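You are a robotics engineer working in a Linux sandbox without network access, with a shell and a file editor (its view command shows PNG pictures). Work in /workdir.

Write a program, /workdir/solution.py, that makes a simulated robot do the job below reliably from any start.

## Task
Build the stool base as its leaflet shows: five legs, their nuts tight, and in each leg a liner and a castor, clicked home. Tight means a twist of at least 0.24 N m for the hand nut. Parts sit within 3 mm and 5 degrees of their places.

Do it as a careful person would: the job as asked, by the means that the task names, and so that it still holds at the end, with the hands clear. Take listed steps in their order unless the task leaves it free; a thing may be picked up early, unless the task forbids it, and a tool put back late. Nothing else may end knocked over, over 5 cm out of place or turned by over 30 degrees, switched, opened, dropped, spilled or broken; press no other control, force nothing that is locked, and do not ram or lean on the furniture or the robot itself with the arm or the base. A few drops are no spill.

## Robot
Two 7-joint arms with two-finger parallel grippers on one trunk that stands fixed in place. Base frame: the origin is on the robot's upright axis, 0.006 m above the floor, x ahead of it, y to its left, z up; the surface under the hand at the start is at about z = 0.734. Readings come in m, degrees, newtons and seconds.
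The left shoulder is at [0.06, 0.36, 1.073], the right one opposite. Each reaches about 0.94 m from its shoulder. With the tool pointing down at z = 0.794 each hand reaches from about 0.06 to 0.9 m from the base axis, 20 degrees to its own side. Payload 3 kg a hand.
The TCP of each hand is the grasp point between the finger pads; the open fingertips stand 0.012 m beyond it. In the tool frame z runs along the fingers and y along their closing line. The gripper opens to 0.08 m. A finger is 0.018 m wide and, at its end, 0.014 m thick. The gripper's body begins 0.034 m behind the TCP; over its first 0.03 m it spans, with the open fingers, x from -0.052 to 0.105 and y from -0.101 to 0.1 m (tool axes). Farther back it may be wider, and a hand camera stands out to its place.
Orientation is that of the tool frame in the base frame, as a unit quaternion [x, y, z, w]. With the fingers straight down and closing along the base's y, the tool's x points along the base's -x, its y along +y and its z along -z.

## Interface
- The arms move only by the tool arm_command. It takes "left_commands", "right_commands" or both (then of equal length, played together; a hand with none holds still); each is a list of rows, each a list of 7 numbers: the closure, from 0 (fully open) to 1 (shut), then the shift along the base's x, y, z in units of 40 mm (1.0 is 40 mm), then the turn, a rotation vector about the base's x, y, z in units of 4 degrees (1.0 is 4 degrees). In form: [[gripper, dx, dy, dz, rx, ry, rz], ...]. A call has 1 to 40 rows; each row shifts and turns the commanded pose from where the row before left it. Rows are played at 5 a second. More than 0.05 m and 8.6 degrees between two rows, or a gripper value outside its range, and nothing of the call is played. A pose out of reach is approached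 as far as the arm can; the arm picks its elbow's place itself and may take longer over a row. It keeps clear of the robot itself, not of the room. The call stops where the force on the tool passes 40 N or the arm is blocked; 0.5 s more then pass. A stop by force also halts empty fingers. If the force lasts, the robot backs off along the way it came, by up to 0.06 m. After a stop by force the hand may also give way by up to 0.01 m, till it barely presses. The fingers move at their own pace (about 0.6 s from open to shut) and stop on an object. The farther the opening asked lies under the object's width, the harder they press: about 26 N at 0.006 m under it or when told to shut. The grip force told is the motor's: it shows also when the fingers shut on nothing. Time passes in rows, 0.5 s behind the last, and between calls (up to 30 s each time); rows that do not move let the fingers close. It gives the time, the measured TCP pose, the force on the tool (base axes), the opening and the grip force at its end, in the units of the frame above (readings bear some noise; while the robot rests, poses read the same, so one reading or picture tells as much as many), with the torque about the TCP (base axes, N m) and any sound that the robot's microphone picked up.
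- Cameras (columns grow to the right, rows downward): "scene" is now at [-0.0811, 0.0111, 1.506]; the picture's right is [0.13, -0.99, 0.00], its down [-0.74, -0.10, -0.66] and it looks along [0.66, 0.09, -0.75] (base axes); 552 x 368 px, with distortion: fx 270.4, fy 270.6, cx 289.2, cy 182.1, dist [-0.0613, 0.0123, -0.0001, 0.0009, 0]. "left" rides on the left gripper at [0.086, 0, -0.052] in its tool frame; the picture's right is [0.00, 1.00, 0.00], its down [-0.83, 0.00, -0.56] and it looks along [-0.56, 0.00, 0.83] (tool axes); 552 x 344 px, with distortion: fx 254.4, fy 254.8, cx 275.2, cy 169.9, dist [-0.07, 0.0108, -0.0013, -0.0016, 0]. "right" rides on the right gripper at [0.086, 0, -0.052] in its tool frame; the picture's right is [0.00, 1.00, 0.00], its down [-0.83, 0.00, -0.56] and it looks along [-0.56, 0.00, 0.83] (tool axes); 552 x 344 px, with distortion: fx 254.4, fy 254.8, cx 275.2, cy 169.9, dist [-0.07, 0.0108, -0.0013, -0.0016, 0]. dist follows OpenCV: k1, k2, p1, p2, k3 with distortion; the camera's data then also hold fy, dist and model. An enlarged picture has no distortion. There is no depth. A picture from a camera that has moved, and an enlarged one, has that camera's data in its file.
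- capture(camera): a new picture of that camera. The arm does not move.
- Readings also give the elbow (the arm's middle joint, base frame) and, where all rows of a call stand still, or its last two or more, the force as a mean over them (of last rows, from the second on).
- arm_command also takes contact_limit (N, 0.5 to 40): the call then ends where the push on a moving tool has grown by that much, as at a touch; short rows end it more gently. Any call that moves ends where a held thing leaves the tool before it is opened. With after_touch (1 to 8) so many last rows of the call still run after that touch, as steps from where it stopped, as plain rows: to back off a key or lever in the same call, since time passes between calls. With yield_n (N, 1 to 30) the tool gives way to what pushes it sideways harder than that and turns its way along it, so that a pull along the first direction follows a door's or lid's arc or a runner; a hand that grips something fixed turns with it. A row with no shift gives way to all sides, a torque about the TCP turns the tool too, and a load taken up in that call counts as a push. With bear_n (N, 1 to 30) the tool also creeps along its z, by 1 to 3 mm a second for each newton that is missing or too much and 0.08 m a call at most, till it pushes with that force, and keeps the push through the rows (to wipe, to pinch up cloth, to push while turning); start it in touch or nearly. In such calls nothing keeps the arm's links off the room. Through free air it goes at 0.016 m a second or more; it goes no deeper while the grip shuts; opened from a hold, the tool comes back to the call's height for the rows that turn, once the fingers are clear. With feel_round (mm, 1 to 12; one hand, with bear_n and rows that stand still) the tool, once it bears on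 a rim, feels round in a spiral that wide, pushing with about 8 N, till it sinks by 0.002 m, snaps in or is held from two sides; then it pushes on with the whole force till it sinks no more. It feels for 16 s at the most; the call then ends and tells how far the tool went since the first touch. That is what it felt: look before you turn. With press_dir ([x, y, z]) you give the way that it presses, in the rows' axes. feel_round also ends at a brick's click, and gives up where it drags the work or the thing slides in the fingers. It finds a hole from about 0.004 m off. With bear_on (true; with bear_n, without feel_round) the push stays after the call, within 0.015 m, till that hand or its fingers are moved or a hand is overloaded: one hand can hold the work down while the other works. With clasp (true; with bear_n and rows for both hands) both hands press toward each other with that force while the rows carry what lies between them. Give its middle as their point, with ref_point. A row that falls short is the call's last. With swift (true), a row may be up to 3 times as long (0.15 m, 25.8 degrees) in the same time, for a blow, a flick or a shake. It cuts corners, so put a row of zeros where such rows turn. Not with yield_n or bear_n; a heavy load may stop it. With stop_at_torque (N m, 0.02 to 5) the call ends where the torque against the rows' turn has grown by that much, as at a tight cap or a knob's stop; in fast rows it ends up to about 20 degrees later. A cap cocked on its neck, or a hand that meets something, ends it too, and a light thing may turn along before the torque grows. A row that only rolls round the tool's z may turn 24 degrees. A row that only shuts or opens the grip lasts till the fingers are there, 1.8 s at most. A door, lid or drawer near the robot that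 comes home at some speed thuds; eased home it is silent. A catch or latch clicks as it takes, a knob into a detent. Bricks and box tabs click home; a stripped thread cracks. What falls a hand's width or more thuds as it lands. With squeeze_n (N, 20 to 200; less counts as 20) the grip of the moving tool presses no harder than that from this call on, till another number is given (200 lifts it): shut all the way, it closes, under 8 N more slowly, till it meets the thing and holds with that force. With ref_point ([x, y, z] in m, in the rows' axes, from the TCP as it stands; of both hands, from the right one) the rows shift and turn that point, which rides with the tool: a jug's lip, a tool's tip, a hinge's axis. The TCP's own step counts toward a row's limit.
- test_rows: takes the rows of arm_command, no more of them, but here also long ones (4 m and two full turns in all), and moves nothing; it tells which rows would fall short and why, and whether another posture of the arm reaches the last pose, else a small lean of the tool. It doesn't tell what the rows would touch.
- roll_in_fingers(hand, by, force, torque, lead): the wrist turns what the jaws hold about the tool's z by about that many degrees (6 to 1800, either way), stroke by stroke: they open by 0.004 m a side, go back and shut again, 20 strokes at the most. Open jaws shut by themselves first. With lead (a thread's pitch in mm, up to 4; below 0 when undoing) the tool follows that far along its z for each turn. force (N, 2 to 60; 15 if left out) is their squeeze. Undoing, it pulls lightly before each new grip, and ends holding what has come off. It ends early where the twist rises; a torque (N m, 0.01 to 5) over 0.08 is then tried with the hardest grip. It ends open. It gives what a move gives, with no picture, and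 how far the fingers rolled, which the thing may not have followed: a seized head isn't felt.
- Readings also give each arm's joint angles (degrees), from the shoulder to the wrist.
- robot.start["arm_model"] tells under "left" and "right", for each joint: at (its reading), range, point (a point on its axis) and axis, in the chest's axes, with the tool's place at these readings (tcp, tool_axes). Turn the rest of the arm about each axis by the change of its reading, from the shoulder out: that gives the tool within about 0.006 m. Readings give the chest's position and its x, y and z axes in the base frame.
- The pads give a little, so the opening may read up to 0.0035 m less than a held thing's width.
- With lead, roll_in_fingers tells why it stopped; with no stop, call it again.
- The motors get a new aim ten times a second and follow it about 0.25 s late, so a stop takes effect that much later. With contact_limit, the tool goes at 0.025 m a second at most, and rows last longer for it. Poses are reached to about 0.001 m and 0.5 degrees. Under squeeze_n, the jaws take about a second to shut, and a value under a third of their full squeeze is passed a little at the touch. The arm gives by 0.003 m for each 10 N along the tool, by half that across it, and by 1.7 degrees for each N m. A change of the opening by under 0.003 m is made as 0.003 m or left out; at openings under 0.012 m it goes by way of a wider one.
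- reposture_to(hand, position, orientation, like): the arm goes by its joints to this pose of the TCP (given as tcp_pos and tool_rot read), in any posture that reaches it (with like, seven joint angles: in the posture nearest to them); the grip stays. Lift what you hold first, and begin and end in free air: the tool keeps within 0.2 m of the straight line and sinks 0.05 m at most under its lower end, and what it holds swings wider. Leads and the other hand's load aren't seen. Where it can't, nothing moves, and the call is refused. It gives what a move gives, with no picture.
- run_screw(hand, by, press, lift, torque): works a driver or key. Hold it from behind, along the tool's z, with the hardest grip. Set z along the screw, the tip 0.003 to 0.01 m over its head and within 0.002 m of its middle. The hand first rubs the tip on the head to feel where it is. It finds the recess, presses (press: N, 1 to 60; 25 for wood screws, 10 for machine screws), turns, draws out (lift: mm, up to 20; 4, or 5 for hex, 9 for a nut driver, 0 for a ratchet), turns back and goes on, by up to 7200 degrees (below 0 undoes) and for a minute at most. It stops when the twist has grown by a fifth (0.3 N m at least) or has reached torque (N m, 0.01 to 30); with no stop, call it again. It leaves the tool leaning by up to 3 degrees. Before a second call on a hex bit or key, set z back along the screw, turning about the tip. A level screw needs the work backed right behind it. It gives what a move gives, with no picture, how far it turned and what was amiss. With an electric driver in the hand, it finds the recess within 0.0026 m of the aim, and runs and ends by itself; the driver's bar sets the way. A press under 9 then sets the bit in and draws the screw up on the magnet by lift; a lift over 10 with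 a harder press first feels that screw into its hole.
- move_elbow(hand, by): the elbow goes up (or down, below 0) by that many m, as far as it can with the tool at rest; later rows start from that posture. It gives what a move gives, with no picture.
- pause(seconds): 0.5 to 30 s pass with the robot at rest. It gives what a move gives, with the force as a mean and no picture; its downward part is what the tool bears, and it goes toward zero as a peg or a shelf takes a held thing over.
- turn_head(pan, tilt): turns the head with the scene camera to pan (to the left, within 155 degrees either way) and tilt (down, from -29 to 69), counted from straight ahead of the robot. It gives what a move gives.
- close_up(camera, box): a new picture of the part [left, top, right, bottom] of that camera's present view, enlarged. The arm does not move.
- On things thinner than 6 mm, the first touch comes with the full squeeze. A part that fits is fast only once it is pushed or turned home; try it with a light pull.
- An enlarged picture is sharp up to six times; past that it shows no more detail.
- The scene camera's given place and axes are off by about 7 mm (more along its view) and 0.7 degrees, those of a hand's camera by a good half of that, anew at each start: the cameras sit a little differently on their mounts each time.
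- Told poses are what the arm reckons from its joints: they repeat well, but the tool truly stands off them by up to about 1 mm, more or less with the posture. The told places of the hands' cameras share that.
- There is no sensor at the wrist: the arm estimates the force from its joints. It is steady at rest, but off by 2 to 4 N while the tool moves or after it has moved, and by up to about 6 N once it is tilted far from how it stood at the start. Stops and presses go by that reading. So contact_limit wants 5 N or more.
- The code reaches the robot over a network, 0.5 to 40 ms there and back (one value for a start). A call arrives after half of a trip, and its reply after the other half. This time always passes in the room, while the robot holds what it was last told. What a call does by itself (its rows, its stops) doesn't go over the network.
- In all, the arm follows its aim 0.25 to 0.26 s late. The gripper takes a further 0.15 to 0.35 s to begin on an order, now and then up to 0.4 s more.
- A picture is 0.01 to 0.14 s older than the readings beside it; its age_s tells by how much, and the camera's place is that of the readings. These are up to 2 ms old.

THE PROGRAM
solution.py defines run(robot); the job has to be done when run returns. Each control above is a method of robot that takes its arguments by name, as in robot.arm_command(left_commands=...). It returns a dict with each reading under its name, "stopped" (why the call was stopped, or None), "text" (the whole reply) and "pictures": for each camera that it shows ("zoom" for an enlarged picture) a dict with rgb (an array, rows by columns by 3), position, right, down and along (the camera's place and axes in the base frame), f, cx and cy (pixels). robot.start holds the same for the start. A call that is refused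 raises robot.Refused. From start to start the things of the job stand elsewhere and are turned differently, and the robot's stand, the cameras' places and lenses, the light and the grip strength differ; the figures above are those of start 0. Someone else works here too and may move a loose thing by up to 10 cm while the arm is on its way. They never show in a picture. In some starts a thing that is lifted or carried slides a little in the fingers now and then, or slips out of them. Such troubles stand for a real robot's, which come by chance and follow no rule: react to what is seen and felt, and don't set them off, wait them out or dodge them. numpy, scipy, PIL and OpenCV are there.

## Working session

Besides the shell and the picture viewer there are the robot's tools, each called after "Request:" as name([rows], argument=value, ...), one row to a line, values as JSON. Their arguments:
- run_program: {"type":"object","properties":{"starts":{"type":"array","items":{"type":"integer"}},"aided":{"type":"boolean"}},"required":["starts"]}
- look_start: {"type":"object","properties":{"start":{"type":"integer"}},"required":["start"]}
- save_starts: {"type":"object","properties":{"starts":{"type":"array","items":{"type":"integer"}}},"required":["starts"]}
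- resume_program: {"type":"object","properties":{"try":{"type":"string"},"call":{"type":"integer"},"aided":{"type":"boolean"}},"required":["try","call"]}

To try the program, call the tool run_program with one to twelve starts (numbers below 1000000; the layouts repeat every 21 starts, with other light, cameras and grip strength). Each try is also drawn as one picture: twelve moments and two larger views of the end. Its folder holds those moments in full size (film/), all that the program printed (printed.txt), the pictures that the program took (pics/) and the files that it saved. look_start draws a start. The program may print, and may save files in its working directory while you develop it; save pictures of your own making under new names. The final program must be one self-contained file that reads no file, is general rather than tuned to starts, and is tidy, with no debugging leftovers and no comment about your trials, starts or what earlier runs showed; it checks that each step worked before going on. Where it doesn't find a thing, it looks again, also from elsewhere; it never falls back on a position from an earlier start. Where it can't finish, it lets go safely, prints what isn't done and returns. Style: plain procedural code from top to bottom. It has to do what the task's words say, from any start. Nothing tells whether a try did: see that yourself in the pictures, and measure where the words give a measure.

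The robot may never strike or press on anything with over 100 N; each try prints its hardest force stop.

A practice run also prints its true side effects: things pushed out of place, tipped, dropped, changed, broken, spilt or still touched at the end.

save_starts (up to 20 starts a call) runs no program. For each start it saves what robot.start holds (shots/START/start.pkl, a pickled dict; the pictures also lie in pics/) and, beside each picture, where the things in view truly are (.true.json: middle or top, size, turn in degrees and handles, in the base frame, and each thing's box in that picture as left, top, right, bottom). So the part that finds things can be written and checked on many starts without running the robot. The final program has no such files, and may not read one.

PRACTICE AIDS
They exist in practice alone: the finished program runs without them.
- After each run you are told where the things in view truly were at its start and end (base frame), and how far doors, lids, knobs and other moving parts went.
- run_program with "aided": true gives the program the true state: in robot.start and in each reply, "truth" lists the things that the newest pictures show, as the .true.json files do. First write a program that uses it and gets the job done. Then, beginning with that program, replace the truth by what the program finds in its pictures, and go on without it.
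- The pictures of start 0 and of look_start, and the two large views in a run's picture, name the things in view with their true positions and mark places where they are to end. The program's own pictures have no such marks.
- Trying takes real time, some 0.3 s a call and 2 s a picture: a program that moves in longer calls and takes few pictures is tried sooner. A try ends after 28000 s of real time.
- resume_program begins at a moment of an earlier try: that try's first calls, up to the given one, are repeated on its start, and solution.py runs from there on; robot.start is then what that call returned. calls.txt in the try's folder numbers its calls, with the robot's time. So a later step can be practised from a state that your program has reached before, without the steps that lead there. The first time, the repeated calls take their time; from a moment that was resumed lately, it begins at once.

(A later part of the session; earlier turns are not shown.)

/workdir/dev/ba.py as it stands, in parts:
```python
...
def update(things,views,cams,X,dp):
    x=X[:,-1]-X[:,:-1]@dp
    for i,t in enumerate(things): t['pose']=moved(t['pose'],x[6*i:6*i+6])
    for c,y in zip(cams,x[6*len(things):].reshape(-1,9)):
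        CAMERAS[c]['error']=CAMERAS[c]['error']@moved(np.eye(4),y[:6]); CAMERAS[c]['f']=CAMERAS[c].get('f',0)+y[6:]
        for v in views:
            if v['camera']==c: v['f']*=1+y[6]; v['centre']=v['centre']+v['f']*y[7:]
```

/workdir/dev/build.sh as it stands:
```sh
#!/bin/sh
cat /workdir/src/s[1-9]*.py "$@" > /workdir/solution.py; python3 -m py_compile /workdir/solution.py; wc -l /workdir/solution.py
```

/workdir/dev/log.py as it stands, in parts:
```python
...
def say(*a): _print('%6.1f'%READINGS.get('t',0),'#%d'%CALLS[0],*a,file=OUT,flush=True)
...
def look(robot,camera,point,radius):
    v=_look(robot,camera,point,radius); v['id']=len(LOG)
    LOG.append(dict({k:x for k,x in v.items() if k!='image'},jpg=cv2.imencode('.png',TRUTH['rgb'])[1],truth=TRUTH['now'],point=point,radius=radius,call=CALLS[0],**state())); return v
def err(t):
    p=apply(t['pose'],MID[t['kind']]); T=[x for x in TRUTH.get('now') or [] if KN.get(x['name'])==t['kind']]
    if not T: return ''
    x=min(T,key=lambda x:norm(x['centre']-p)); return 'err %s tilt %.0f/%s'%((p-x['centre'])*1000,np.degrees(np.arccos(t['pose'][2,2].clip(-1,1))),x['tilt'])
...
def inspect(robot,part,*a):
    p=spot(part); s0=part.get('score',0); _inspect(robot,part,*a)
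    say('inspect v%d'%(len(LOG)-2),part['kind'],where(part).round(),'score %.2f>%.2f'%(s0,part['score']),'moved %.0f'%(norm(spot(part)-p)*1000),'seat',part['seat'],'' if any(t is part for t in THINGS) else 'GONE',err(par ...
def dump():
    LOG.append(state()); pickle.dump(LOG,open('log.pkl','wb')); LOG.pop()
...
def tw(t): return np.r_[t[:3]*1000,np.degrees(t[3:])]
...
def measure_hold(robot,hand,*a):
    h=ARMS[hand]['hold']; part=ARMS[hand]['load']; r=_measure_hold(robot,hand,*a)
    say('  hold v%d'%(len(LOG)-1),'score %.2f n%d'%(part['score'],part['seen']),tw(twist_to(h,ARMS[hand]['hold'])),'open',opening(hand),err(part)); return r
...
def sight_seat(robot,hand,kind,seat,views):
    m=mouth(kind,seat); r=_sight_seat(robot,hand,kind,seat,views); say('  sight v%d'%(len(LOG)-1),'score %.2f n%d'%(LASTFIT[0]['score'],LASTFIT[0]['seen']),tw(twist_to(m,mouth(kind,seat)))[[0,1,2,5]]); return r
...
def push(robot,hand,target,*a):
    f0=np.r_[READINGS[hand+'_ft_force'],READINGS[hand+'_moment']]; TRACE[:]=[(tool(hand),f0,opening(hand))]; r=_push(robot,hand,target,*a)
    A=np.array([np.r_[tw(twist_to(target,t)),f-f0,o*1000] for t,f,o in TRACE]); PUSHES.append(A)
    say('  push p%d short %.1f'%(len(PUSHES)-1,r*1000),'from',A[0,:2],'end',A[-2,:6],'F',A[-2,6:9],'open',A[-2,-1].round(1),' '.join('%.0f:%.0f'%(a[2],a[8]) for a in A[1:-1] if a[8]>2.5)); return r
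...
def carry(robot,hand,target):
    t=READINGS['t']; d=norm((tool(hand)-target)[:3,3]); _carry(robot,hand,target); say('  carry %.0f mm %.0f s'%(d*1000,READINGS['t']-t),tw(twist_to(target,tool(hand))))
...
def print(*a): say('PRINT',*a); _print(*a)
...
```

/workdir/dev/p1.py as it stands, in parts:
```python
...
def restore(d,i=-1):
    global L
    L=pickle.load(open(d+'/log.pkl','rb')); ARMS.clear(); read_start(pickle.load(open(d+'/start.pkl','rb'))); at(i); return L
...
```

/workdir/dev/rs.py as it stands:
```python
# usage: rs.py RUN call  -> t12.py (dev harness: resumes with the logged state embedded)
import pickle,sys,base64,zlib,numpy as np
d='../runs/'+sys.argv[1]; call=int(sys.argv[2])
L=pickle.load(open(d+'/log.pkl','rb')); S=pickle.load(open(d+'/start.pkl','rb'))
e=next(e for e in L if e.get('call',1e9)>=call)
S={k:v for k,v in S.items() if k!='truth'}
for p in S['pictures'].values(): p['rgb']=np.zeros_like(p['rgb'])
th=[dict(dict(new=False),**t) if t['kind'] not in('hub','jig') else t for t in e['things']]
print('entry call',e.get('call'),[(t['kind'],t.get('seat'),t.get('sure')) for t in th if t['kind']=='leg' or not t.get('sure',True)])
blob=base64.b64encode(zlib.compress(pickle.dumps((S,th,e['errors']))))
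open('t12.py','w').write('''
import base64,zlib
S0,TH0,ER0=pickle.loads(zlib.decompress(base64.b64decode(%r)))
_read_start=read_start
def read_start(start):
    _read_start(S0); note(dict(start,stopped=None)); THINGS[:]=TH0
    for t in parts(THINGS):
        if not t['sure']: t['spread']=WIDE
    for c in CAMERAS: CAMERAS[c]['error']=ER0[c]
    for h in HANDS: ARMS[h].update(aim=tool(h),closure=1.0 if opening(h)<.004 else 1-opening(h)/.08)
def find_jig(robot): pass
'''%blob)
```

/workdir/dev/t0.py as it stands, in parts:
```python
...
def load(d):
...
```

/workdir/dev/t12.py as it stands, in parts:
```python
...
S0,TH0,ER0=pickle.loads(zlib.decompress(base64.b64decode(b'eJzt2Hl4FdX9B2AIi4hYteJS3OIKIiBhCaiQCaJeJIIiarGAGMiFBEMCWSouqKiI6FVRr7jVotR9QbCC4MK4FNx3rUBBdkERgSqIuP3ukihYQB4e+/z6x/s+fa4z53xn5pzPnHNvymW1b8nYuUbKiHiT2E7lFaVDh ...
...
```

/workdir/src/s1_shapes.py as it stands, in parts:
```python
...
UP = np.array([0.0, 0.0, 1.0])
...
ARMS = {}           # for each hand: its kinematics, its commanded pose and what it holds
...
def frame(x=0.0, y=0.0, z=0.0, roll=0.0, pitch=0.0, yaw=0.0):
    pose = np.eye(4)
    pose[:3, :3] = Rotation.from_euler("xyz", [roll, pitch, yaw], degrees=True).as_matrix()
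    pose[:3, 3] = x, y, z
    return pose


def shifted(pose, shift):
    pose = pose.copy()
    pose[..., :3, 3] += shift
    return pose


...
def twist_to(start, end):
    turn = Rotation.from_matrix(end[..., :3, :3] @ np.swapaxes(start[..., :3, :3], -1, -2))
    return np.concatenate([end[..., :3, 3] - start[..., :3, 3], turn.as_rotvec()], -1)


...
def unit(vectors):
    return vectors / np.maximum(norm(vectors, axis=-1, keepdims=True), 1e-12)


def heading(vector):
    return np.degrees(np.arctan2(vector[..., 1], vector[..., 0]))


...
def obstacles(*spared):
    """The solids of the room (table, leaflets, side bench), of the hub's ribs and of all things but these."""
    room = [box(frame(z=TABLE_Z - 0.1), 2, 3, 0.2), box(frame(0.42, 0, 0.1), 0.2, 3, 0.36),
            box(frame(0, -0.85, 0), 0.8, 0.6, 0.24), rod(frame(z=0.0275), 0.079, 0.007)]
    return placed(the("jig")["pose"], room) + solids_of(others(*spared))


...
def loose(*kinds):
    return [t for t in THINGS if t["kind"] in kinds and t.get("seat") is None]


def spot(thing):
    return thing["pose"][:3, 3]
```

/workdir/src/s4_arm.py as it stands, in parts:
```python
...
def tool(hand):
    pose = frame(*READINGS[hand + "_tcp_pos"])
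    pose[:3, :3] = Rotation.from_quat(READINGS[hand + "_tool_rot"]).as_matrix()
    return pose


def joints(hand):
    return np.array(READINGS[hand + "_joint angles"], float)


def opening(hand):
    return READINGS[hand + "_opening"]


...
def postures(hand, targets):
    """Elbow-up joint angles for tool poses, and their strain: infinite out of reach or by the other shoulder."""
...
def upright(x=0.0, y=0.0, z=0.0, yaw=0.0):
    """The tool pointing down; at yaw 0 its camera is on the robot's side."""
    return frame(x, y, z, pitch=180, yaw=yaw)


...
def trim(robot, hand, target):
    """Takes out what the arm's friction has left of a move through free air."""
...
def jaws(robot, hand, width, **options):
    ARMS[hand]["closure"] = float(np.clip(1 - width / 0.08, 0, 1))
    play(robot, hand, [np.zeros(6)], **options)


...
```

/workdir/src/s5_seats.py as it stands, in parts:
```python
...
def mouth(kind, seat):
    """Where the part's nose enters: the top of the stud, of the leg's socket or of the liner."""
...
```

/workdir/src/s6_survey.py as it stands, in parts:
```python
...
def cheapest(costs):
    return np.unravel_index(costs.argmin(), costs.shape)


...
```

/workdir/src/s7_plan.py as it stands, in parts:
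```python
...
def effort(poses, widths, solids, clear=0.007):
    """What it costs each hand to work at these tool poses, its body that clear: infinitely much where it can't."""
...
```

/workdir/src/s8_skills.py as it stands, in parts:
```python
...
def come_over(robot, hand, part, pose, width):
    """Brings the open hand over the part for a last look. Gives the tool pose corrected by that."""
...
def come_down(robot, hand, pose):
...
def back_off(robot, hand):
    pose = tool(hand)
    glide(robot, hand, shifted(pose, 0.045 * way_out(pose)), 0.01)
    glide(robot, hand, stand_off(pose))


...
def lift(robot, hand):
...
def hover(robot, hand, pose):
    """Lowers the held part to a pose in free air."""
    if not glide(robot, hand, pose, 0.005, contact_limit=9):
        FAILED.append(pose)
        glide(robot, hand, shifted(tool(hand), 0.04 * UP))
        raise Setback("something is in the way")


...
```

```bash
cd /workdir; cat src/s6_survey.py; sed -n 1,32p src/s3_search.py; sed -n '/^def sweep_stem/,/^def find_hub/p' src/s3_search.py
```

```text
# ---------------------------------------------------------------- keeping track of the table

AREAS = [(x, y, 0.02) for y in (0.42, 0.12, -0.3) for x in (-0.13, 0.13)]
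FREE = (0.01, 0.01, 0.01, 10, 10, 10)
NEAR = (0.004, 0.004, 0.004, 10, 10, 10)
LEVEL = (0.01, 0.01, 0.01, 0.01, 0.01, 10)
WIDE = 0.065


def find_jig(robot):
    """Finds the hub on its jig, and with it how the cameras really sit."""
    park(robot, *HANDS)
    pan, tilt = READINGS["head pan, tilt"]
    for turn in (0, 25, -25):
        if turn:
            note(robot.turn_head(pan=pan + turn, tilt=tilt))
            CAMERAS["scene"]["lens"] = robot.capture(camera="scene")["pictures"]["scene"]
        view = look(robot, "scene", apply(camera_pose(CAMERAS["scene"]["lens"]), UP), 1)
        hub = find_hub(view, on_level(view, view["centre"][None], 0.75)[0], 0.3, attitudes("hub", False))
        views = [look(robot, "scene", spot(hub) + 0.03 * UP, 0.09)]
        hub = find_hub(views[0], spot(hub), 0.05, attitudes("hub", False))
        if hub["score"] > 0.35:
            break
    else:
        raise Setback("the hub is nowhere to be seen")
    middle, pads = spot(hub) + 0.035 * UP, []
    tiles = [look(robot, "scene", area, 0.16) for area in apply(hub["pose"], AREAS)]
    for hand in HANDS:
        take_turn(robot, hand)
        ahead = frame(*middle, yaw=heading(middle - ARMS[hand]["point"][0]))
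        for back, side, z, yaw, lean in ((0.1, -0.05, 0.13, 70, 10), (0.12, 0, 0.1, 0, 0), (0.12, 0, 0.16, 0, 22),
                                         (0.1, 0.05, 0.13, -70, 10), (0.07, 0, 0.12, 180, 30)):
            poses = np.array([ahead @ frame(-back, side, z, pitch=8 * i - lean) @ upright(yaw=yaw) for i in range(6)])
            travel(robot, hand, poses[np.argmin(postures(hand, poses)[1] + range(6))])
            views.append(look(robot, hand, middle, 0.085))
        pads.append(dict(kind="pads", pose=tool(hand), only_in=dict(look(robot, hand, middle, 1), screens=[])))
    THINGS[:] = hub, dict(hub, kind="jig")
    fit_cameras(views, tiles + [pad["only_in"] for pad in pads], pads)


def look_closely(robot, point, radius, spared=None, seen_from=(), earlier=()):
    """A view from a hand's camera: with a free line of sight, far from those seen from and unlike earlier ones."""
    poses = np.array([frame(*point, pitch=lean, yaw=toward) @ upright(yaw=yaw) @ frame(0.02, 0, -0.07 - 0.7 * radius)
                      for lean, toward in [(0, 0), *product((20, 40), range(0, 360, 45))] for yaw in range(0, 360, 30)])
    solids = obstacles(spared)
    unknown = placed(the("jig")["pose"], [box(frame(), 2, 3, 0.13)])
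    points = skin(hand_solids(0.08), 0.025)
    for _ in range(5):
        near = distance(apply(poses, points), solids + unknown).min(1) < 0.025
        poses[near] = poses[near] @ frame(0.01, 0, -0.02)
    poses, choices = poses[~near], []
    eyes = (poses @ CAMERAS["left"]["mount"])[:, :3, 3]
    marks = [point + 0.4 * radius * spoke[:3, 0] + 0.005 * UP for spoke in SPOKES]
    covered = np.mean([hidden(eyes, mark, solids, 0) for mark in marks], 0)
    cost = 4 * covered + 3 * (1 + poses[:, 2, 2]) + 10 * (unit(eyes - point)[:, 2] - 0.8) ** 2 + misgivings(poses)
    for view, alike in *product(seen_from, [0.65]), *product(earlier, [0.9]):
        cost += 10 * np.maximum(unit(eyes - point) @ unit(eye_of(view)[:3, 3] - point) - alike, 0)
    for hand in HANDS:
        angles, strain = postures(hand, poses)
        choices.append(cost + 0.5 * strain + np.abs(angles - joints(hand)).max(1) / 150 + ARMS[hand]["parked"])
    if np.min(choices) == np.inf and radius < 0.6:
        return look_closely(robot, point, radius + 0.1, spared, seen_from, earlier)
    side, best = cheapest(np.array(choices))
    take_turn(robot, HANDS[side])
    travel(robot, HANDS[side], poses[best])
    return look(robot, HANDS[side], point, radius)


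def cheapest(costs):
    return np.unravel_index(costs.argmin(), costs.shape)


def find_stem(castor, views):
    """A castor whose wheels stand over a hole has its stem hidden in it; any other shows it."""
    holes = [apply(the("jig")["pose"], (-0.2053 + 0.076 * i, 0.399, 0.024)) for i in range(5)]
    for hole in holes + [spot(t) + 0.004 * UP for t in THINGS if t["kind"] == "liner"]:
        for ahead in np.outer((1, -1), np.cross(castor["pose"][:3, 1], UP)):
            if norm(spot(castor) - hole - 0.013 * ahead - 0.032 * UP) < 0.007 and norm(ahead) > 0.97:
                castor["pose"] = frame(*spot(castor), yaw=heading(ahead))
                return
    sweep_stem(castor, views, others(castor), obstacles(castor))
    fit([castor], views, FREE, others(castor), (0.002, 0.001, 0.001))


def seen_in(view, part, slack, **options):
    """A copy of the part, fitted to this view alone."""
    seen = dict(part)
    fit([seen], [view], slack, others(part), **options)
    return seen


def plausibility(guess):
    """The evidence for a fit; less for a leg that does not lie square, as any two long edges resemble such a one."""
    return evidence(guess) * (np.abs(guess["pose"][2, :3]).max() ** 2 if guess["kind"] == "leg" else 1)


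def identify(part, views, spread):
    """Sets the part to the pose within that spread which fits the views best."""
    kind, around = part["kind"], others(part)
    searched, poses = [unexplained(view, around) for view in views], [part["pose"]]
    for level in spot(the("jig"))[2] + (0.01, 0.03, 0.055) if spread >= WIDE else spot(part)[2:]:
        poses += triangulate(kind, searched, np.r_[spot(part)[:2], level], spread + 0.005)
    twins = {"leg": [frame(yaw=180), frame(roll=180), frame(pitch=180)], "nut": [frame(yaw=15), frame(yaw=30)]}
    guesses = [dict(part, pose=pose) for pose in poses]
    for guess in guesses:
        fit([guess], views, FREE, around, (0.007, 0.005, 0.003, 0.002, 0.0015))
    guesses = [dict(part, pose=guess["pose"] @ turn) for guess in sorted(guesses, key=plausibility)[-3:]
               for turn in [frame(), *twins.get(kind, [])]]
    for guess in guesses:
        fit([guess], views, FREE, around, (0.005, 0.003, 0.002, 0.001, 0.001))
    part.update(max(guesses, key=plausibility))
    if kind == "castor":
        find_stem(part, views)
    elif part["pose"][2, 2] > 0.96:
        level = dict(part, pose=frame(*spot(part), yaw=heading(part["pose"][:3, 0])))
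        fit([level], views, LEVEL, around, (0.003, 0.002, 0.001, 0.001))
        if level["score"] > part["score"] - 0.04:
            part.update(level)


def letdowns(part):
    """What was looked for in vain near this part's place."""
    return [decoy for decoy in DECOYS if decoy["kind"] == part["kind"] and norm(spot(decoy) - spot(part)) < 0.025]


def inspect(robot, part, follow=True):
    """Measures the part from two sides, once more if it turns up far off. Unless both show it, it is struck off."""
    model, spread, before = SHAPES[part["kind"]], part.pop("spread", 0.02), dict(part)
    views, earlier = [], [view for decoy in letdowns(part) for view in decoy["views"]]
    middle = np.r_[spot(part)[:2], spot(the("jig"))[2] + 0.025] if spread >= WIDE else spot(part)
    for _ in range(2):
        views.append(look_closely(robot, middle, model["radius"] + spread, part, views, earlier))
    identify(part, views, spread)
    expected = not before.get("new") and norm(spot(part) - spot(before)) < 0.005
    part.update(sure=True, new=False, seat=seat_of(part))
    strayed = max(off_centre(view, spot(part)) for view in views) > 0.7
    singles = [seen_in(view, part, [0.0005] * 3 + [0.3] * 3, reaches=(0.0015, 0.001)) for view in views]
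    score = min((single["score"] for single in singles if single["seen"] > 0.2 * part["seen"]), default=0)
    found = score > model["least"] * (0.6 if expected else 0.85) and has_room(part)
    if found and strayed and follow:
        part["new"] = True
        inspect(robot, part, False)
    elif strayed or not found:
        THINGS[:] = others(part)
    if len(THINGS) == len(others(part)):
        DECOYS.append(dict(before, views=views))


def has_room(part):
    """Whether the part is thought to lie on the table, where neither another part nor the hub's plate is."""
    gap = distance(spot(part)[None], solids_of(parts(others(part))) + solids_of([the("hub")])[:1])[0]
    x, _, z = apply(inv(the("jig")["pose"]), spot(part))
    return min(gap, z - TABLE_Z + 0.006) > 0.7 * SHAPES[part["kind"]]["rest"] - 0.002 and abs(x) < 0.32


def parts(things):
    return [thing for thing in things if thing["kind"] in STEPS]


def missing(kind):
    """How many such parts are to be looked for. One that can't be got at does not count: it may be a phantom."""
    return max(0, 5 - sum(thing["kind"] == kind and not thing.get("stuck") for thing in THINGS))


def off_centre(view, point):
    return np.abs(2 * project(view, point) / view["image"].shape[1::-1] - 1).max()


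def promise(find):
    """How likely the find is a part: less so where close looks have found none."""
    return (find["score"] - 0.24) * np.sqrt(find["seen"]) / 2 ** len(letdowns(find))


def sightings(kind, view):
    """The places where this view shows something like such a part and no part is known, the likeliest first."""
    jig, eye, solids, known = the("jig")["pose"], eye_of(view)[:3, 3], obstacles(), solids_of(parts(THINGS))
    match, places = search(kind, view, frame(*view["target"]), 0.26, attitudes(kind, False))
    best = match.max(0) * in_picture(view, project(view, places))
    is_peak = (best == cv2.dilate(best, np.ones((19, 19)))) & (best > 0.13)
    for point in places[is_peak][np.argsort(-best[is_peak])]:
        ray = point + np.arange(0.06, -0.04, -0.002)[:, None] * (eye - point) / (eye - point)[2]
        point = ray[np.argmax(distance(ray - SHAPES[kind]["rest"] * UP, solids) < 0)]
        x, y, _ = apply(inv(jig), point)
        if (abs(x) < 0.31 and -0.475 < y < 0.8 and looks_right(view, kind, point)
                and not hidden(point[None], eye, known + view["screens"], 0)[0]):
            yield point


def candidates(kind, views):
    """What may be the missing parts of this kind. Where the fit is poor, the close look has to be wide."""
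    finds = []
    ways = [attitudes(kind, thorough) for thorough in {"leg": [False], "castor": [False, True]}.get(kind, [True])]
    for view in (unexplained(view, THINGS) for view in views):
        tiles = [tile for tile in views if np.allclose(tile["told"], view["told"], atol=0.001)]
        for point in islice(sightings(kind, view), missing(kind) + 4):
            find = max((locate(kind, view, point, 0.012, THINGS, way, 4, NEAR) for way in ways), key=evidence)
            fit([find], [tile for tile in tiles if off_centre(tile, point) < 1], NEAR, THINGS)
            if find["score"] < SHAPES[kind]["least"] or norm(spot(find) - point) > 0.02 or kind == "leg":
                find["spread"] = WIDE
            finds.append(find)
    return [find for find in finds if find["score"] > 0.7 * SHAPES[kind]["least"]]


def follow_up(robot, views):
    """Takes a close look at what seem to be missing parts in these views, the likeliest first."""
    for kind in filter(missing, ("leg", "castor", "liner", "nut")):
        finds = candidates(kind, views)
        for _ in range(missing(kind) + 4):
            finds = sorted(filter(has_room, finds), key=promise)
            if finds and missing(kind):
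                THINGS.append(dict(finds.pop(), sure=False, new=True))
                inspect(robot, THINGS[-1])


def survey(robot):
    """Checks that the loose parts lie where they did, and looks for the missing.

    It looks with the head, then round the place where such a part was lost, then all over with the hands.
    """
    park(robot, *HANDS)
    areas = apply(the("jig")["pose"], AREAS)
    views = [look(robot, "scene", area, 0.16) for area in areas]
    for part in parts(THINGS):
        if part.get("fast") or part["kind"] == "leg" and part.get("seat") is not None and the("nut", part["seat"]):
            continue
        seen = seen_in(min(views, key=lambda view: off_centre(view, spot(part))), part, [0.001] * 3 + [1] * 3)
        part["sure"] &= seen["score"] > 0.25 and norm(spot(seen) - spot(part)) < 0.005
    for part in parts(THINGS):
        if not part["sure"]:
            inspect(robot, part)
    follow_up(robot, views)
    for kind, lost in {decoy["kind"]: decoy for decoy in DECOYS if not decoy["new"]}.items():
        if missing(kind):
            THINGS.append(dict(kind=kind, pose=lost["pose"], sure=False, new=True, spread=1.7 * WIDE))
            inspect(robot, THINGS[-1])
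    if any(map(missing, STEPS)):
        for area, tile in zip(areas, views):
            SWEEPS.append(look_closely(robot, area, 0.2, None, [tile], SWEEPS[-len(areas)::-len(areas)]))
        follow_up(robot, SWEEPS[-len(areas):])

# ---------------------------------------------------------------- finding things in pictures

@lru_cache(maxsize=None)
def attitudes(kind, thorough):
    """The ways a thing may lie: on a flat top, or all."""
    if kind == "hub":
        angles = product([0], [0], range(-36, 36, 2))
    elif kind == "leg" and thorough:
        angles = product((-90, -60, -30, 0, 30, 60, 90, 180), range(-28, 29, 7), range(0, 360, 4))
    elif kind == "leg":
        angles = product((0, 90), [0], range(0, 360, 3))
    elif kind == "castor" and thorough:
        angles = [(roll, pitch, yaw) for pitch in np.arange(-90, 91, 22.5) for yaw in range(0, 360, 15)
                  for roll in np.linspace(0, 360, max(1, 4 * round(4 * np.cos(np.radians(pitch)))), endpoint=False)]
    elif kind == "castor":
        angles = product((-90, 0, 90), [0], range(0, 360, 20))
    else:
        angles = [*product([0], (0, 180), (0, 15, 30)),
                  *product([0], range(20, 180, 20) if thorough else [80], range(0, 360, 20))]
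    return np.array([frame(0, 0, 0, *a) for a in angles])


@lru_cache(maxsize=None)
def template(kind, direction):
    """Points spread evenly over the outline as it is seen from that direction."""
    eye = unit(np.array(direction, float))
    edges = outline(kind, eye)
    cells = np.rint(np.cross(edges[:, :3], eye) / SHAPES[kind]["grain"] * 1.5)
    edges = edges[np.sort(np.unique(cells, axis=0, return_index=True)[1])]
    return edges[np.linspace(0, len(edges) - 1, 90).astype(int)]

def sweep_stem(castor, views, around, solids):
    """The wheels look alike all round, so the stem is tried at every angle about their axle that has room."""
    poses = castor["pose"] @ np.array([frame(pitch=pitch, yaw=yaw) for pitch in range(0, 360, 6) for yaw in (0, 180)])
    room = distance(apply(poses, SHAPES["castor"]["nose"]), solids, 0.0)
    guesses = [dict(castor, pose=pose) for pose in poses[room == room.max()]]
    for reaches in (0.003,), (0.002, 0.001, 0.001):
        for guess in guesses:
            fit([guess], views, (0.001, 0.001, 0.001, 1, 4, 1), around, reaches, guess["pose"][:3, :3])
        guesses = sorted(guesses, key=evidence)[-12:]
    castor.update(guesses[-1])


def looks_right(view, kind, point):
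    """Whether it is as bright round the point, against the whole view, as such a part is, and not brown like wood."""
    pixels = project(view, skin([box(frame(*point), *[0.012] * 3)], 0.007)).astype(np.float32)
    colour = np.median(cv2.remap(view["image"], pixels[None], None, cv2.INTER_LINEAR)[0], axis=0) + 3
    darkest, brightest = np.median(view["image"][::4, ::4].mean(2)) * np.array(SHAPES[kind]["shade"])
    return darkest < colour.mean() < brightest and (colour[0] < 1.8 * colour[2] or kind == "leg")


def find_hub(view, near, extent, turns):
```

```bash
cd /workdir; ls -t runs | tail -8; ls runs/001*/pics runs/002*/pics 2>/dev/null | head -40; ls *.png dev/*.png /tmp/*.png 2>/dev/null | head -20
```

```text
010_start0
009_start0
008_start0
007_start0
006_start0
005_start0
004_start0
002_start1
runs/002_start1/pics:
000_left.json
000_left.png
000_right.json
000_right.png
000_scene.json
000_scene.png
/tmp/a.png
/tmp/b.png
/tmp/leg.png
/tmp/liner.png
dev/ends_036.png
dev/ends_037.png
```

```bash
cd /workdir/dev; cp ../solution.py ../solution_036.py; cat > t13.py <<'EOF'

ORDER=(2,)
_nj=next_job
def next_job(tries):
    j=_nj(tries); return j if j and j[0] in('leg','nut') else None
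EOF
sh build.sh log.py t13.py
```

```text
1993 /workdir/solution.py
```

Request:
run_program(starts=[5021], aided=true)

```text
start 5021: the program ran to its end; ended at 431 s after 296 calls; force stops 0; side effects: none; picture: runs/038_start5021/film.png
truly, at the start (base frame, m): stool leg middle [0.53, -0.149, 0.762], turned -89.0 degrees; socket liner middle [0.541, 0.487, 0.77], turned -90.0 degrees; stool leg middle [0.61, -0.212, 0.762], turned -90.0 degrees; socket liner middle [0.617, 0.486, 0.77], turned -90.0 degrees; stool leg middle [0.68, -0.212, 0.762], turned -90.0 degrees; socket liner middle [0.693, 0.486, 0.77], turned -90.0 degrees; stool leg middle [0.846, -0.201, 0.762], turned 162.0 degrees; socket liner middle [0.769, 0.486, 0.77], turned -90.0 degrees; stool leg middle [0.903, -0.094, 0.762], turned 169.0 degrees; socket liner middle [0.845, 0.486, 0.77], turned -90.0 degrees; hand nut middle [0.541, 0.428, 0.782], turned -90.0 degrees; new castor middle [0.556, 0.549, 0.791], turned -90.0 degrees; hand nut middle [0.617, 0.427, 0.782], turned -90.0 degrees; new castor middle [0.545, 0.288, 0.772], turned 50.0 degrees; hand nut middle [0.693, 0.427, 0.782], turned -90.0 degrees; new castor middle [0.663, 0.28, 0.772], turned 132.0 degrees
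truly, at the end (base frame, m): stool leg middle [0.852, 0.069, 0.786], turned -37.0 degrees; stool leg middle [0.845, -0.201, 0.762], turned 162.0 degrees; stool leg middle [0.903, -0.094, 0.762], turned 169.0 degrees; hand nut middle [0.79, 0.117, 0.804], turned -137.0 degrees
Not done: leg 1, leg 2, leg 4, leg 5, nut 1, nut 2, nut 4, nut 5, liner 1, liner 2, liner 3, liner 4, liner 5, castor 1, castor 2, castor 3, castor 4, castor 5
```

```bash
cd /workdir/dev; tail -14 ../runs/038_start5021/calls.txt | cut -c1-110; ./o 038 "PLAN|skew|DONE|PRINT"; cat > far2.py <<'EOF'
import sys; sys.argv=['x']
exec(open('p1.py').read())
restore('../runs/038_start5021')
print([ (i,e.get('call')) for i,e in enumerate(L)][-4:])
m=mouth('liner',2)[:3,3]; S=ARMS['left']['point'][0]; print(m*1000,S*1000,norm(m+.02*UP-S),norm(m+.004*UP-S))
hd=heading(m-S)
for side in (0,10,20,-20):
  for lean in (40,45,50,55,60):
    R=frame(yaw=hd+side)@frame(pitch=-lean)@upright()
    T=np.array([shifted(R,m+.02*UP-b*unit((m-S)*(1,1,0))) for b in np.arange(0,.03,.0005)])
    a,s=postures('left',T); i=np.argmax(s<np.inf); print(side,lean,'back %.1f'%(i*.5),a[i],a[i+4,3])
EOF
python3 far2.py
```

```text
283 415.5 s reposture_to
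284 415.5 s close_up
285 417.5 s reposture_to
286 417.5 s close_up
287 417.5 s close_up
288 417.6 s close_up
289 420.5 s reposture_to
290 422.5 s reposture_to
291 425.2 s turn_head
292 425.2 s capture
293 428.5 s reposture_to
294 428.5 s capture
295 430.9 s reposture_to
296 430.9 s capture
#127 PLAN leg 2 leg [-213 -299 12] left cost 1.2 grip [-29 0 4] 32 0 lean 10 cam-0.2 -> 2 lean 10 cam-0.2 5s
#175 DONE leg 2 wall 344
#183 PLAN nut 2 nut [-131 278 32] left cost 0.2 grip [0 0 6] 30 0 lean 0 cam+0.0 -> 2 lean 0 cam-0.0 3s
#288 skew v87 2 -1.9 0.62 hub 0.59 [0.1 0.9 -0.5] centre -0.5 [-0.1] err [1.8 -0.5 0] tilt 0/0
#288 DONE nut 2 wall 680
#290 PRINT Not done: leg 1, leg 2, leg 4, leg 5, nut 1, nut 2, nut 4, nut 5, liner 1, liner 2, liner 3, liner 4, liner 5, castor 1, castor 2, castor 3, castor 4, castor 5
[(87, 286), (88, 287), (89, 288), (90, None)]
[917.03  19.33 797.5 ] [  60.1  360.  1073. ] 0.9569012694413408 0.9612970598160073
0 40 back 19.5 [21.67 84.99  0.   31.72 -0.01 23.3   0.01] 36.59694110463904
0 45 back 15.5 [21.67 86.46 -0.   31.69 -0.01 16.85  0.01] 36.558690458355215
0 50 back 13.5 [21.67 88.55  0.   30.65 -0.01 10.8   0.01] 36.053579561658154
0 55 back 14.0 [21.67 90.32 -0.   30.29 -0.02  4.39  0.02] 35.87783755222298
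0 60 back 17.0 [21.66 91.79 -0.   30.57 -0.05 -2.35  0.05] 35.951871095023336
10 40 back 20.5 [ 21.82  85.2    0.    30.72 -15.37  25.33  21.76] 35.862217435481355
10 45 back 16.5 [ 21.36  86.48  -0.    30.65 -20.92  19.48  26.7 ] 35.499687206291725
10 50 back 15.0 [ 20.54  87.44  -0.    30.88 -29.73  13.79  34.74] 34.926805946959114
10 55 back 16.5 [ 19.23  87.98  -0.    30.9  -44.43   8.86  48.44] 33.79892565582778
10 60 back 21.5 [ 17.72  87.78  -0.    30.19 -67.57   5.67  70.51] 32.1939389505376
20 40 back 24.5 [ 22.39  83.92   0.    31.63 -27.77  29.23  40.85] 35.95323070948303
20 45 back 20.0 [ 21.95  85.33  -0.    30.74 -35.5   24.98  47.53] 35.03213645780184
20 50 back 17.5 [ 21.35  86.39   0.    30.08 -45.46  21.23  56.4 ] 34.05335008458864
20 55 back 17.5 [ 20.61  86.2   -0.    30.86 -59.21  18.03  69.06] 33.93927640530948
20 60 back 18.5 [ 20.11  86.14  -0.    30.69 -74.61  16.51  83.45] 33.435630494491676
-20 40 back 24.5 [ 20.95  83.9   -0.    31.65  27.77  29.22 -40.84] 35.96493645592677
-20 45 back 20.0 [ 21.39  85.32  -0.    30.76  35.49  24.97 -47.52] 35.04410753788776
-20 50 back 17.5 [ 21.99  86.38  -0.    30.1   45.45  21.22 -56.39] 34.065432133200225
-20 55 back 17.5 [ 22.74  86.19   0.    30.88  59.2   18.03 -69.05] 33.95053453541861
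-20 60 back 18.5 [ 23.23  86.13  -0.    30.71  74.61  16.51 -83.44] 33.44697855730533
```

```bash
cd /workdir/dev; python3 rs.py 038_start5021 290; cat > x4.py <<'EOF'

def trial(robot,tilt,h,v=.012,lean=50,sink=.003):
    hand='left'; arm=ARMS[hand]; S=arm['point'][0]
    part=sorted(loose('liner'),key=lambda t:spot(t)[0])[3]
    part['pose']=frame(*spot(part),yaw=heading(spot(part)-S))
    grip=frame(-h,0,v,pitch=tilt-lean)@upright(yaw=180)
    pose=come_over(robot,hand,part,part['pose']@grip,.0375); come_down(robot,hand,pose); jaws(robot,hand,0,squeeze_n=SQ)
    say('grip open',opening(hand),tw(twist_to(pose,tool(hand))))
    arm.update(load=part,hold=inv(grip),width=.0255,source=part['pose'])
    lift(robot,hand); measure_hold(robot,hand,True)
    m=mouth('liner',2); goal=m@frame(pitch=-tilt,yaw=heading(m[:3,3]-S))@frame(z=.02); views=[]
    carry(robot,hand,shifted(goal@inv(arm['hold']),.028*UP))
    for height in (.008,.005):
        measure_hold(robot,hand,True); goal=sight_seat(robot,hand,'liner',2,views)@goal
        target=goal@inv(arm['hold']); say('  reach %.4f'%norm(target[:3,3]-S),postures(hand,target[None])); hover(robot,hand,shifted(target,height*UP)); say('  at',tw(twist_to(target,tool(hand))),joints(hand))
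    trim(robot,hand,shifted(target,height*UP)); say('  at',tw(twist_to(target,tool(hand))),joints(hand))
    push(robot,hand,shifted(target,(.003-sink)*UP),6)
    say(PUSHES[-1][:,[0,1,2,6,7,8,12]],joints(hand))
    look(robot,hand,spot(part),.03); say('held',err(part))
    arm['load']=None; jaws(robot,hand,.0375); back_off(robot,hand)
    part['pose']=mouth('liner',2)@frame(z=.02); look(robot,hand,spot(part),.03); say('left',err(part))
    inspect(robot,part); say(tw(twist_to(mouth('liner',2)@frame(z=.02,yaw=heading(part['pose'][:3,0])),part['pose'])))
SQ=200
def finish(robot): pickle.dump(S0,open('start.pkl','wb')); dump()
EOF
echo "def _run(robot): read_start(robot.start); trial(robot,10,.0075)" > x5.py; sh build.sh log.py t12.py x4.py x5.py
```

```text
entry call None [('leg', None, np.True_), ('leg', None, np.True_), ('leg', None, np.True_), ('leg', 2, np.True_), ('leg', None, np.True_)]
2024 /workdir/solution.py
```

Request:
resume_program(try="038_start5021", call=290, aided=true)

```text
start 5021: the program ran to its end; ended at 470 s after 44 calls; force stops 0; side effects: none; picture: runs/039_start5021/film.png
truly, at the start (base frame, m): stool leg middle [0.53, -0.149, 0.762], turned -89.0 degrees; socket liner middle [0.541, 0.487, 0.77], turned -90.0 degrees; stool leg middle [0.61, -0.212, 0.762], turned -90.0 degrees; socket liner middle [0.617, 0.486, 0.77], turned -90.0 degrees; stool leg middle [0.68, -0.212, 0.762], turned -90.0 degrees; socket liner middle [0.693, 0.486, 0.77], turned -90.0 degrees; stool leg middle [0.846, -0.201, 0.762], turned 162.0 degrees; socket liner middle [0.769, 0.486, 0.77], turned -90.0 degrees; stool leg middle [0.903, -0.094, 0.762], turned 169.0 degrees; socket liner middle [0.845, 0.486, 0.77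], turned -90.0 degrees; hand nut middle [0.541, 0.428, 0.782], turned -90.0 degrees; new castor middle [0.556, 0.549, 0.791], turned -90.0 degrees; hand nut middle [0.617, 0.427, 0.782], turned -90.0 degrees; new castor middle [0.545, 0.288, 0.772], turned 50.0 degrees; hand nut middle [0.693, 0.427, 0.782], turned -90.0 degrees; new castor middle [0.663, 0.28, 0.772], turned 132.0 degrees
truly, at the end (base frame, m): stool leg middle [0.853, 0.069, 0.786], turned -37.0 degrees; socket liner middle [0.541, 0.487, 0.77], turned -90.0 degrees; stool leg middle [0.61, -0.212, 0.762], turned -90.0 degrees; socket liner middle [0.617, 0.486, 0.77], turned -90.0 degrees; stool leg middle [0.68, -0.212, 0.762], turned -90.0 degrees; socket liner middle [0.693, 0.486, 0.77], turned -90.0 degrees; stool leg middle [0.846, -0.201, 0.762], turned 162.0 degrees; socket liner middle [0.915, 0.021, 0.804], turned -132.0 degrees; stool leg middle [0.903, -0.094, 0.762], turned 169.0 degrees; socket liner middle [0.845, 0.486, 0.77], turned -90.0 degrees; hand nut middle [0.541, 0.428, 0.782], turned -90.0 degrees; new castor middle [0.556, 0.55, 0.791], turned -90.0 degrees; hand nut middle [0.79, 0.117, 0.804], turned -137.0 degrees; new castor middle [0.545, 0.288, 0.772], turned 51.0 degrees; hand nut middle [0.693, 0.427, 0.782], turned -90.0 degrees; new castor middle [0.663, 0.28, 0.772], turned 131.0 degrees
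```

```bash
cd /workdir/dev; cat ../runs/039_start5021/out.txt | cut -c1-170; cat > far3.py <<'EOF'
import sys,pickle,cv2,numpy as np,glob
L=pickle.load(open(glob.glob('../runs/%s_*/log.pkl'%sys.argv[1])[0],'rb'))
ids=[int(a) for a in sys.argv[2:]]
ims=[cv2.resize(cv2.imdecode(L[i]['jpg'],1)[...,::-1],(400,250)) for i in ids]
while len(ims)%3: ims.append(ims[0]*0)
cv2.imwrite('/tmp/a.png',np.vstack([np.hstack(ims[i:i+3]) for i in range(0,len(ims),3)]))
EOF
python3 far3.py 039 1 4 6 7 8 9
```

```text
 430.3 #4   confirm v0 liner True score 0.88 [ 0.3  0.2  0.2 -0.  -0.  -0. ] err [ 0.8  0.2 -0.1] tilt 0/0
 436.3 #9 grip open 0.0229 [-0.8 -0.  -0.5 -0.  -0.3  0.2]
 438.0 #11   hold v1 score 0.83 n106 [ 1.8  0.2  0.2  0.4 -3.   0.4] open 0.0229 err [ 0.3 -0.4  0.6] tilt 3/2
 450.7 #18   carry 483 mm 13 s [ 0.   0.3  0.1 -0.  -0.  -0. ]
 450.7 #19   hold v2 score 0.74 n102 [-0.1  0.4 -0.  -0.1 -0.9 -0.1] open 0.0229 err [-0.2  0.1  0.4] tilt 9/12
 450.7 #20   sight v3 score 0.00 n0 [0. 0. 0. 0.]
 450.7 #20   reach 0.9404 (array([[  21.8,   84.9,    0. ,   38.5,    2.5,    2.7, -182.1]]), array([1.7]))
 452.8 #21   at [-0.   0.1  8.2 -0.2 -0.1 -0.1] [  20.7   82.7    1.9   41.5   -1.9    1.7 -179.8]
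 452.8 #22   hold v4 score 0.76 n100 [-0.3 -0.1 -0.2 -0.1 -0.4 -0.1] open 0.0229 err [-0.3  0.3  0.4] tilt 10/13
 452.8 #23   sight v5 score 0.72 n28 [0. 0. 0. 0.]
 452.8 #23   reach 0.9407 (array([[  21.8,   85.3,    0. ,   37.9,    1.4,    2.4, -181.2]]), array([1.8]))
 454.0 #24   at [-0.   0.3  5.7 -0.2 -0.2 -0.1] [  20.9   83.7    1.5   40.2   -2.     1.5 -179.5]
 457.1 #28   at [ 0.3 -0.1  5.3  0.   0.3 -0.1] [  21.1   84.     1.1   39.5   -2.     2.5 -179. ]
 462.1 #35   push p0 short -5.0 from [ 0.3 -0.1] end [-1.1  0.5 -5.  -0.1  0.2  0.1] F [-0.8  0.7  0.2] open 22.9 -1:3 -1:5
 462.1 #35 [[ 0.3 -0.1  5.3  0.   0.   0.  22.9]
 [ 0.3  0.   3.5  0.6 -1.3  0.  22.9]
 [ 0.5  0.1  1.8 -0.5  0.3  0.7 22.9]
 [ 0.2  0.1 -0.6 -0.8 -0.4  1.1 22.9]
 [ 0.3 -0.2 -0.9 -2.3  0.6  3.4 22.9]
 [ 0.1 -0.1 -1.  -3.2  1.   4.7 22.9]
 [-1.1  0.5 -5.  -0.8  0.7  0.2 22.9]
 [-1.1  0.5 -5.  -1.   1.  -0.5 22.9]] [  21.    86.2    1.4   37.    -2.2    2.6 -179. ]
 462.1 #36 held err [-1.1 -0.4  0.3] tilt 10/14
 465.6 #40 left err [ 2.  -1.7  5.5] tilt 0/14
 470.2 #44 inspect v8 liner [ 168. -127.   61.] score 0.76>0.80 moved 8 seat None  err [ 0.2 -0.3 -1. ] tilt 13/14
 470.2 #44 [ -3.5   1.9  -6.7  -3.8 -12.3  -0.2]
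```

View /tmp/a.png

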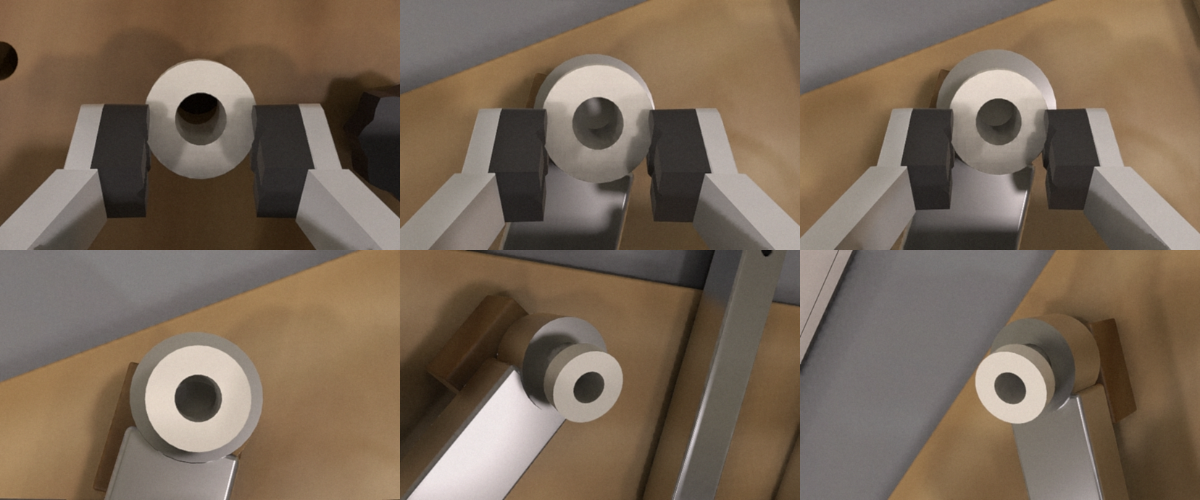

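```bash
cd /workdir/dev; echo "def _run(robot): read_start(robot.start); trial(robot,0,.0115)" > x5.py; sh build.sh log.py t12.py x4.py x5.py
```

```text
2024 /workdir/solution.py
```

Request:
resume_program(try="038_start5021", call=290, aided=true)

```text
start 5021: the program ran to its end; ended at 423 s after 1 calls; force stops 0; side effects: none; picture: runs/040_start5021/film.png
truly, at the start (base frame, m): stool leg middle [0.53, -0.149, 0.762], turned -89.0 degrees; socket liner middle [0.541, 0.487, 0.77], turned -90.0 degrees; stool leg middle [0.61, -0.212, 0.762], turned -90.0 degrees; socket liner middle [0.617, 0.486, 0.77], turned -90.0 degrees; stool leg middle [0.68, -0.212, 0.762], turned -90.0 degrees; socket liner middle [0.693, 0.486, 0.77], turned -90.0 degrees; stool leg middle [0.846, -0.201, 0.762], turned 162.0 degrees; socket liner middle [0.769, 0.486, 0.77], turned -90.0 degrees; stool leg middle [0.903, -0.094, 0.762], turned 169.0 degrees; socket liner middle [0.845, 0.486, 0.77], turned -90.0 degrees; hand nut middle [0.541, 0.428, 0.782], turned -90.0 degrees; new castor middle [0.556, 0.549, 0.791], turned -90.0 degrees; hand nut middle [0.617, 0.427, 0.782], turned -90.0 degrees; new castor middle [0.545, 0.288, 0.772], turned 50.0 degrees; hand nut middle [0.693, 0.427, 0.782], turned -90.0 degrees; new castor middle [0.663, 0.28, 0.772], turned 132.0 degrees
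truly, at the end (base frame, m): stool leg middle [0.852, 0.069, 0.786], turned -37.0 degrees; socket liner middle [0.541, 0.487, 0.77], turned -90.0 degrees; stool leg middle [0.61, -0.212, 0.762], turned -90.0 degrees; socket liner middle [0.617, 0.486, 0.77], turned -90.0 degrees; stool leg middle [0.68, -0.212, 0.762], turned -90.0 degrees; socket liner middle [0.693, 0.486, 0.77], turned -90.0 degrees; stool leg middle [0.845, -0.201, 0.762], turned 162.0 degrees; socket liner middle [0.769, 0.486, 0.77], turned -90.0 degrees; stool leg middle [0.903, -0.094, 0.762], turned 169.0 degrees; socket liner middle [0.845, 0.486, 0.77], turned -90.0 degrees; hand nut middle [0.541, 0.428, 0.782], turned -90.0 degrees; new castor middle [0.556, 0.55, 0.791], turned -90.0 degrees; hand nut middle [0.79, 0.117, 0.804], turned -137.0 degrees; new castor middle [0.545, 0.288, 0.772], turned 51.0 degrees; hand nut middle [0.693, 0.427, 0.782], turned -90.0 degrees; new castor middle [0.663, 0.28, 0.772], turned 131.0 degrees
                     ~~~~~^^^^^^^^^^^^^^^
  File "solution.py", line 2006, in trial
    pose=come_over(robot,hand,part,part['pose']@grip,.0375); come_down(robot,hand,pose); jaws(robot,hand,0,squeeze_n=SQ)
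  File "solution.py", line 1450, in come_over
    travel(robot, hand, stand_off(pose))
    ~~~~~~^^^^^^^^^^^^^^^^^^^^^^^^^^^^^^
  File "solution.py", line 1970, in travel
    _travel(robot,hand,target)
    ~~~~~~~^^^^^^^^^^^^^^^^^^^
  File "solution.py", line 772, in travel
    raise Setback(f"a pose is out of the {hand} arm's reach")
<run_path>.Setback: a pose is out of the left arm's reach
```

```bash
cd /workdir/dev; cat ../runs/040_start5021/out.txt | cut -c1-170
```

```text
 423.3 #1 PRINT                      ~~~~~^^^^^^^^^^^^^^^
  File "solution.py", line 2006, in trial
    pose=come_over(robot,hand,part,part['pose']@grip,.0375); come_down(robot,hand,pose); jaws(robot,hand,0,squeeze_n=SQ)
  File "solution.py", line 1450, in come_over
    travel(robot, hand, stand_off(pose))
    ~~~~~~^^^^^^^^^^^^^^^^^^^^^^^^^^^^^^
  File "solution.py", line 1970, in travel
    _travel(robot,hand,target)
    ~~~~~~~^^^^^^^^^^^^^^^^^^^
  File "solution.py", line 772, in travel
    raise Setback(f"a pose is out of the {hand} arm's reach")
<run_path>.Setback: a pose is out of the left arm's reach
```

```bash
cd /workdir/dev; python3 - <<'EOF'
s=open('x4.py').read()
s=s.replace("""    part=sorted(loose('liner'),key=lambda t:spot(t)[0])[3]
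    part['pose']=frame(*spot(part),yaw=heading(spot(part)-S))
    grip=frame(-h,0,v,pitch=tilt-lean)@upright(yaw=180)
""","""    grip=frame(-h,0,v,pitch=tilt-lean)@upright(yaw=180)
    C=np.array([effort(np.array([frame(*spot(t),yaw=y) for y in range(0,360,10)])@grip,.0375,obstacles(t))[0] for t in loose('liner')])
    i,j=cheapest(C); part=loose('liner')[i]; part['pose']=frame(*spot(part),yaw=10*j); say(C.min(1),10*j,spot(part))
""")
open('x4.py','w').write(s)
EOF
sh build.sh log.py t12.py x4.py x5.py
```

```text
2024 /workdir/solution.py
```

Request:
resume_program(try="038_start5021", call=290, aided=true)

```text
start 5021: the program ran to its end; ended at 424 s after 1 calls; force stops 0; side effects: none; picture: runs/041_start5021/film.png
truly, at the start (base frame, m): stool leg middle [0.53, -0.149, 0.762], turned -89.0 degrees; socket liner middle [0.541, 0.487, 0.77], turned -90.0 degrees; stool leg middle [0.61, -0.212, 0.762], turned -90.0 degrees; socket liner middle [0.617, 0.486, 0.77], turned -90.0 degrees; stool leg middle [0.68, -0.212, 0.762], turned -90.0 degrees; socket liner middle [0.693, 0.486, 0.77], turned -90.0 degrees; stool leg middle [0.846, -0.201, 0.762], turned 162.0 degrees; socket liner middle [0.769, 0.486, 0.77], turned -90.0 degrees; stool leg middle [0.903, -0.094, 0.762], turned 169.0 degrees; socket liner middle [0.845, 0.486, 0.77], turned -90.0 degrees; hand nut middle [0.541, 0.428, 0.782], turned -90.0 degrees; new castor middle [0.556, 0.549, 0.791], turned -90.0 degrees; hand nut middle [0.617, 0.427, 0.782], turned -90.0 degrees; new castor middle [0.545, 0.288, 0.772], turned 50.0 degrees; hand nut middle [0.693, 0.427, 0.782], turned -90.0 degrees; new castor middle [0.663, 0.28, 0.772], turned 132.0 degrees
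truly, at the end (base frame, m): stool leg middle [0.852, 0.069, 0.786], turned -37.0 degrees; socket liner middle [0.541, 0.487, 0.77], turned -90.0 degrees; stool leg middle [0.61, -0.212, 0.762], turned -90.0 degrees; socket liner middle [0.617, 0.486, 0.77], turned -90.0 degrees; stool leg middle [0.68, -0.212, 0.762], turned -90.0 degrees; socket liner middle [0.693, 0.486, 0.77], turned -90.0 degrees; stool leg middle [0.845, -0.201, 0.762], turned 162.0 degrees; socket liner middle [0.769, 0.486, 0.77], turned -90.0 degrees; stool leg middle [0.903, -0.094, 0.762], turned 169.0 degrees; socket liner middle [0.845, 0.486, 0.77], turned -90.0 degrees; hand nut middle [0.541, 0.428, 0.782], turned -90.0 degrees; new castor middle [0.556, 0.55, 0.791], turned -90.0 degrees; hand nut middle [0.79, 0.117, 0.804], turned -137.0 degrees; new castor middle [0.545, 0.288, 0.772], turned 51.0 degrees; hand nut middle [0.693, 0.427, 0.782], turned -90.0 degrees; new castor middle [0.663, 0.28, 0.772], turned 131.0 degrees
                     ~~~~~^^^^^^^^^^^^^^^
  File "solution.py", line 2006, in trial
    pose=come_over(robot,hand,part,part['pose']@grip,.0375); come_down(robot,hand,pose); jaws(robot,hand,0,squeeze_n=SQ)
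  File "solution.py", line 1450, in come_over
    travel(robot, hand, stand_off(pose))
    ~~~~~~^^^^^^^^^^^^^^^^^^^^^^^^^^^^^^
  File "solution.py", line 1970, in travel
    _travel(robot,hand,target)
    ~~~~~~~^^^^^^^^^^^^^^^^^^^
  File "solution.py", line 772, in travel
    raise Setback(f"a pose is out of the {hand} arm's reach")
<run_path>.Setback: a pose is out of the left arm's reach
```

```bash
cd /workdir/dev; cat ../runs/041_start5021/out.txt | cut -c1-170
```

```text
 422.5 #0 [inf inf inf inf inf] 0 [0.8 0.5 0.8]
 423.5 #1 PRINT                      ~~~~~^^^^^^^^^^^^^^^
  File "solution.py", line 2006, in trial
    pose=come_over(robot,hand,part,part['pose']@grip,.0375); come_down(robot,hand,pose); jaws(robot,hand,0,squeeze_n=SQ)
  File "solution.py", line 1450, in come_over
    travel(robot, hand, stand_off(pose))
    ~~~~~~^^^^^^^^^^^^^^^^^^^^^^^^^^^^^^
  File "solution.py", line 1970, in travel
    _travel(robot,hand,target)
    ~~~~~~~^^^^^^^^^^^^^^^^^^^
  File "solution.py", line 772, in travel
    raise Setback(f"a pose is out of the {hand} arm's reach")
<run_path>.Setback: a pose is out of the left arm's reach
```

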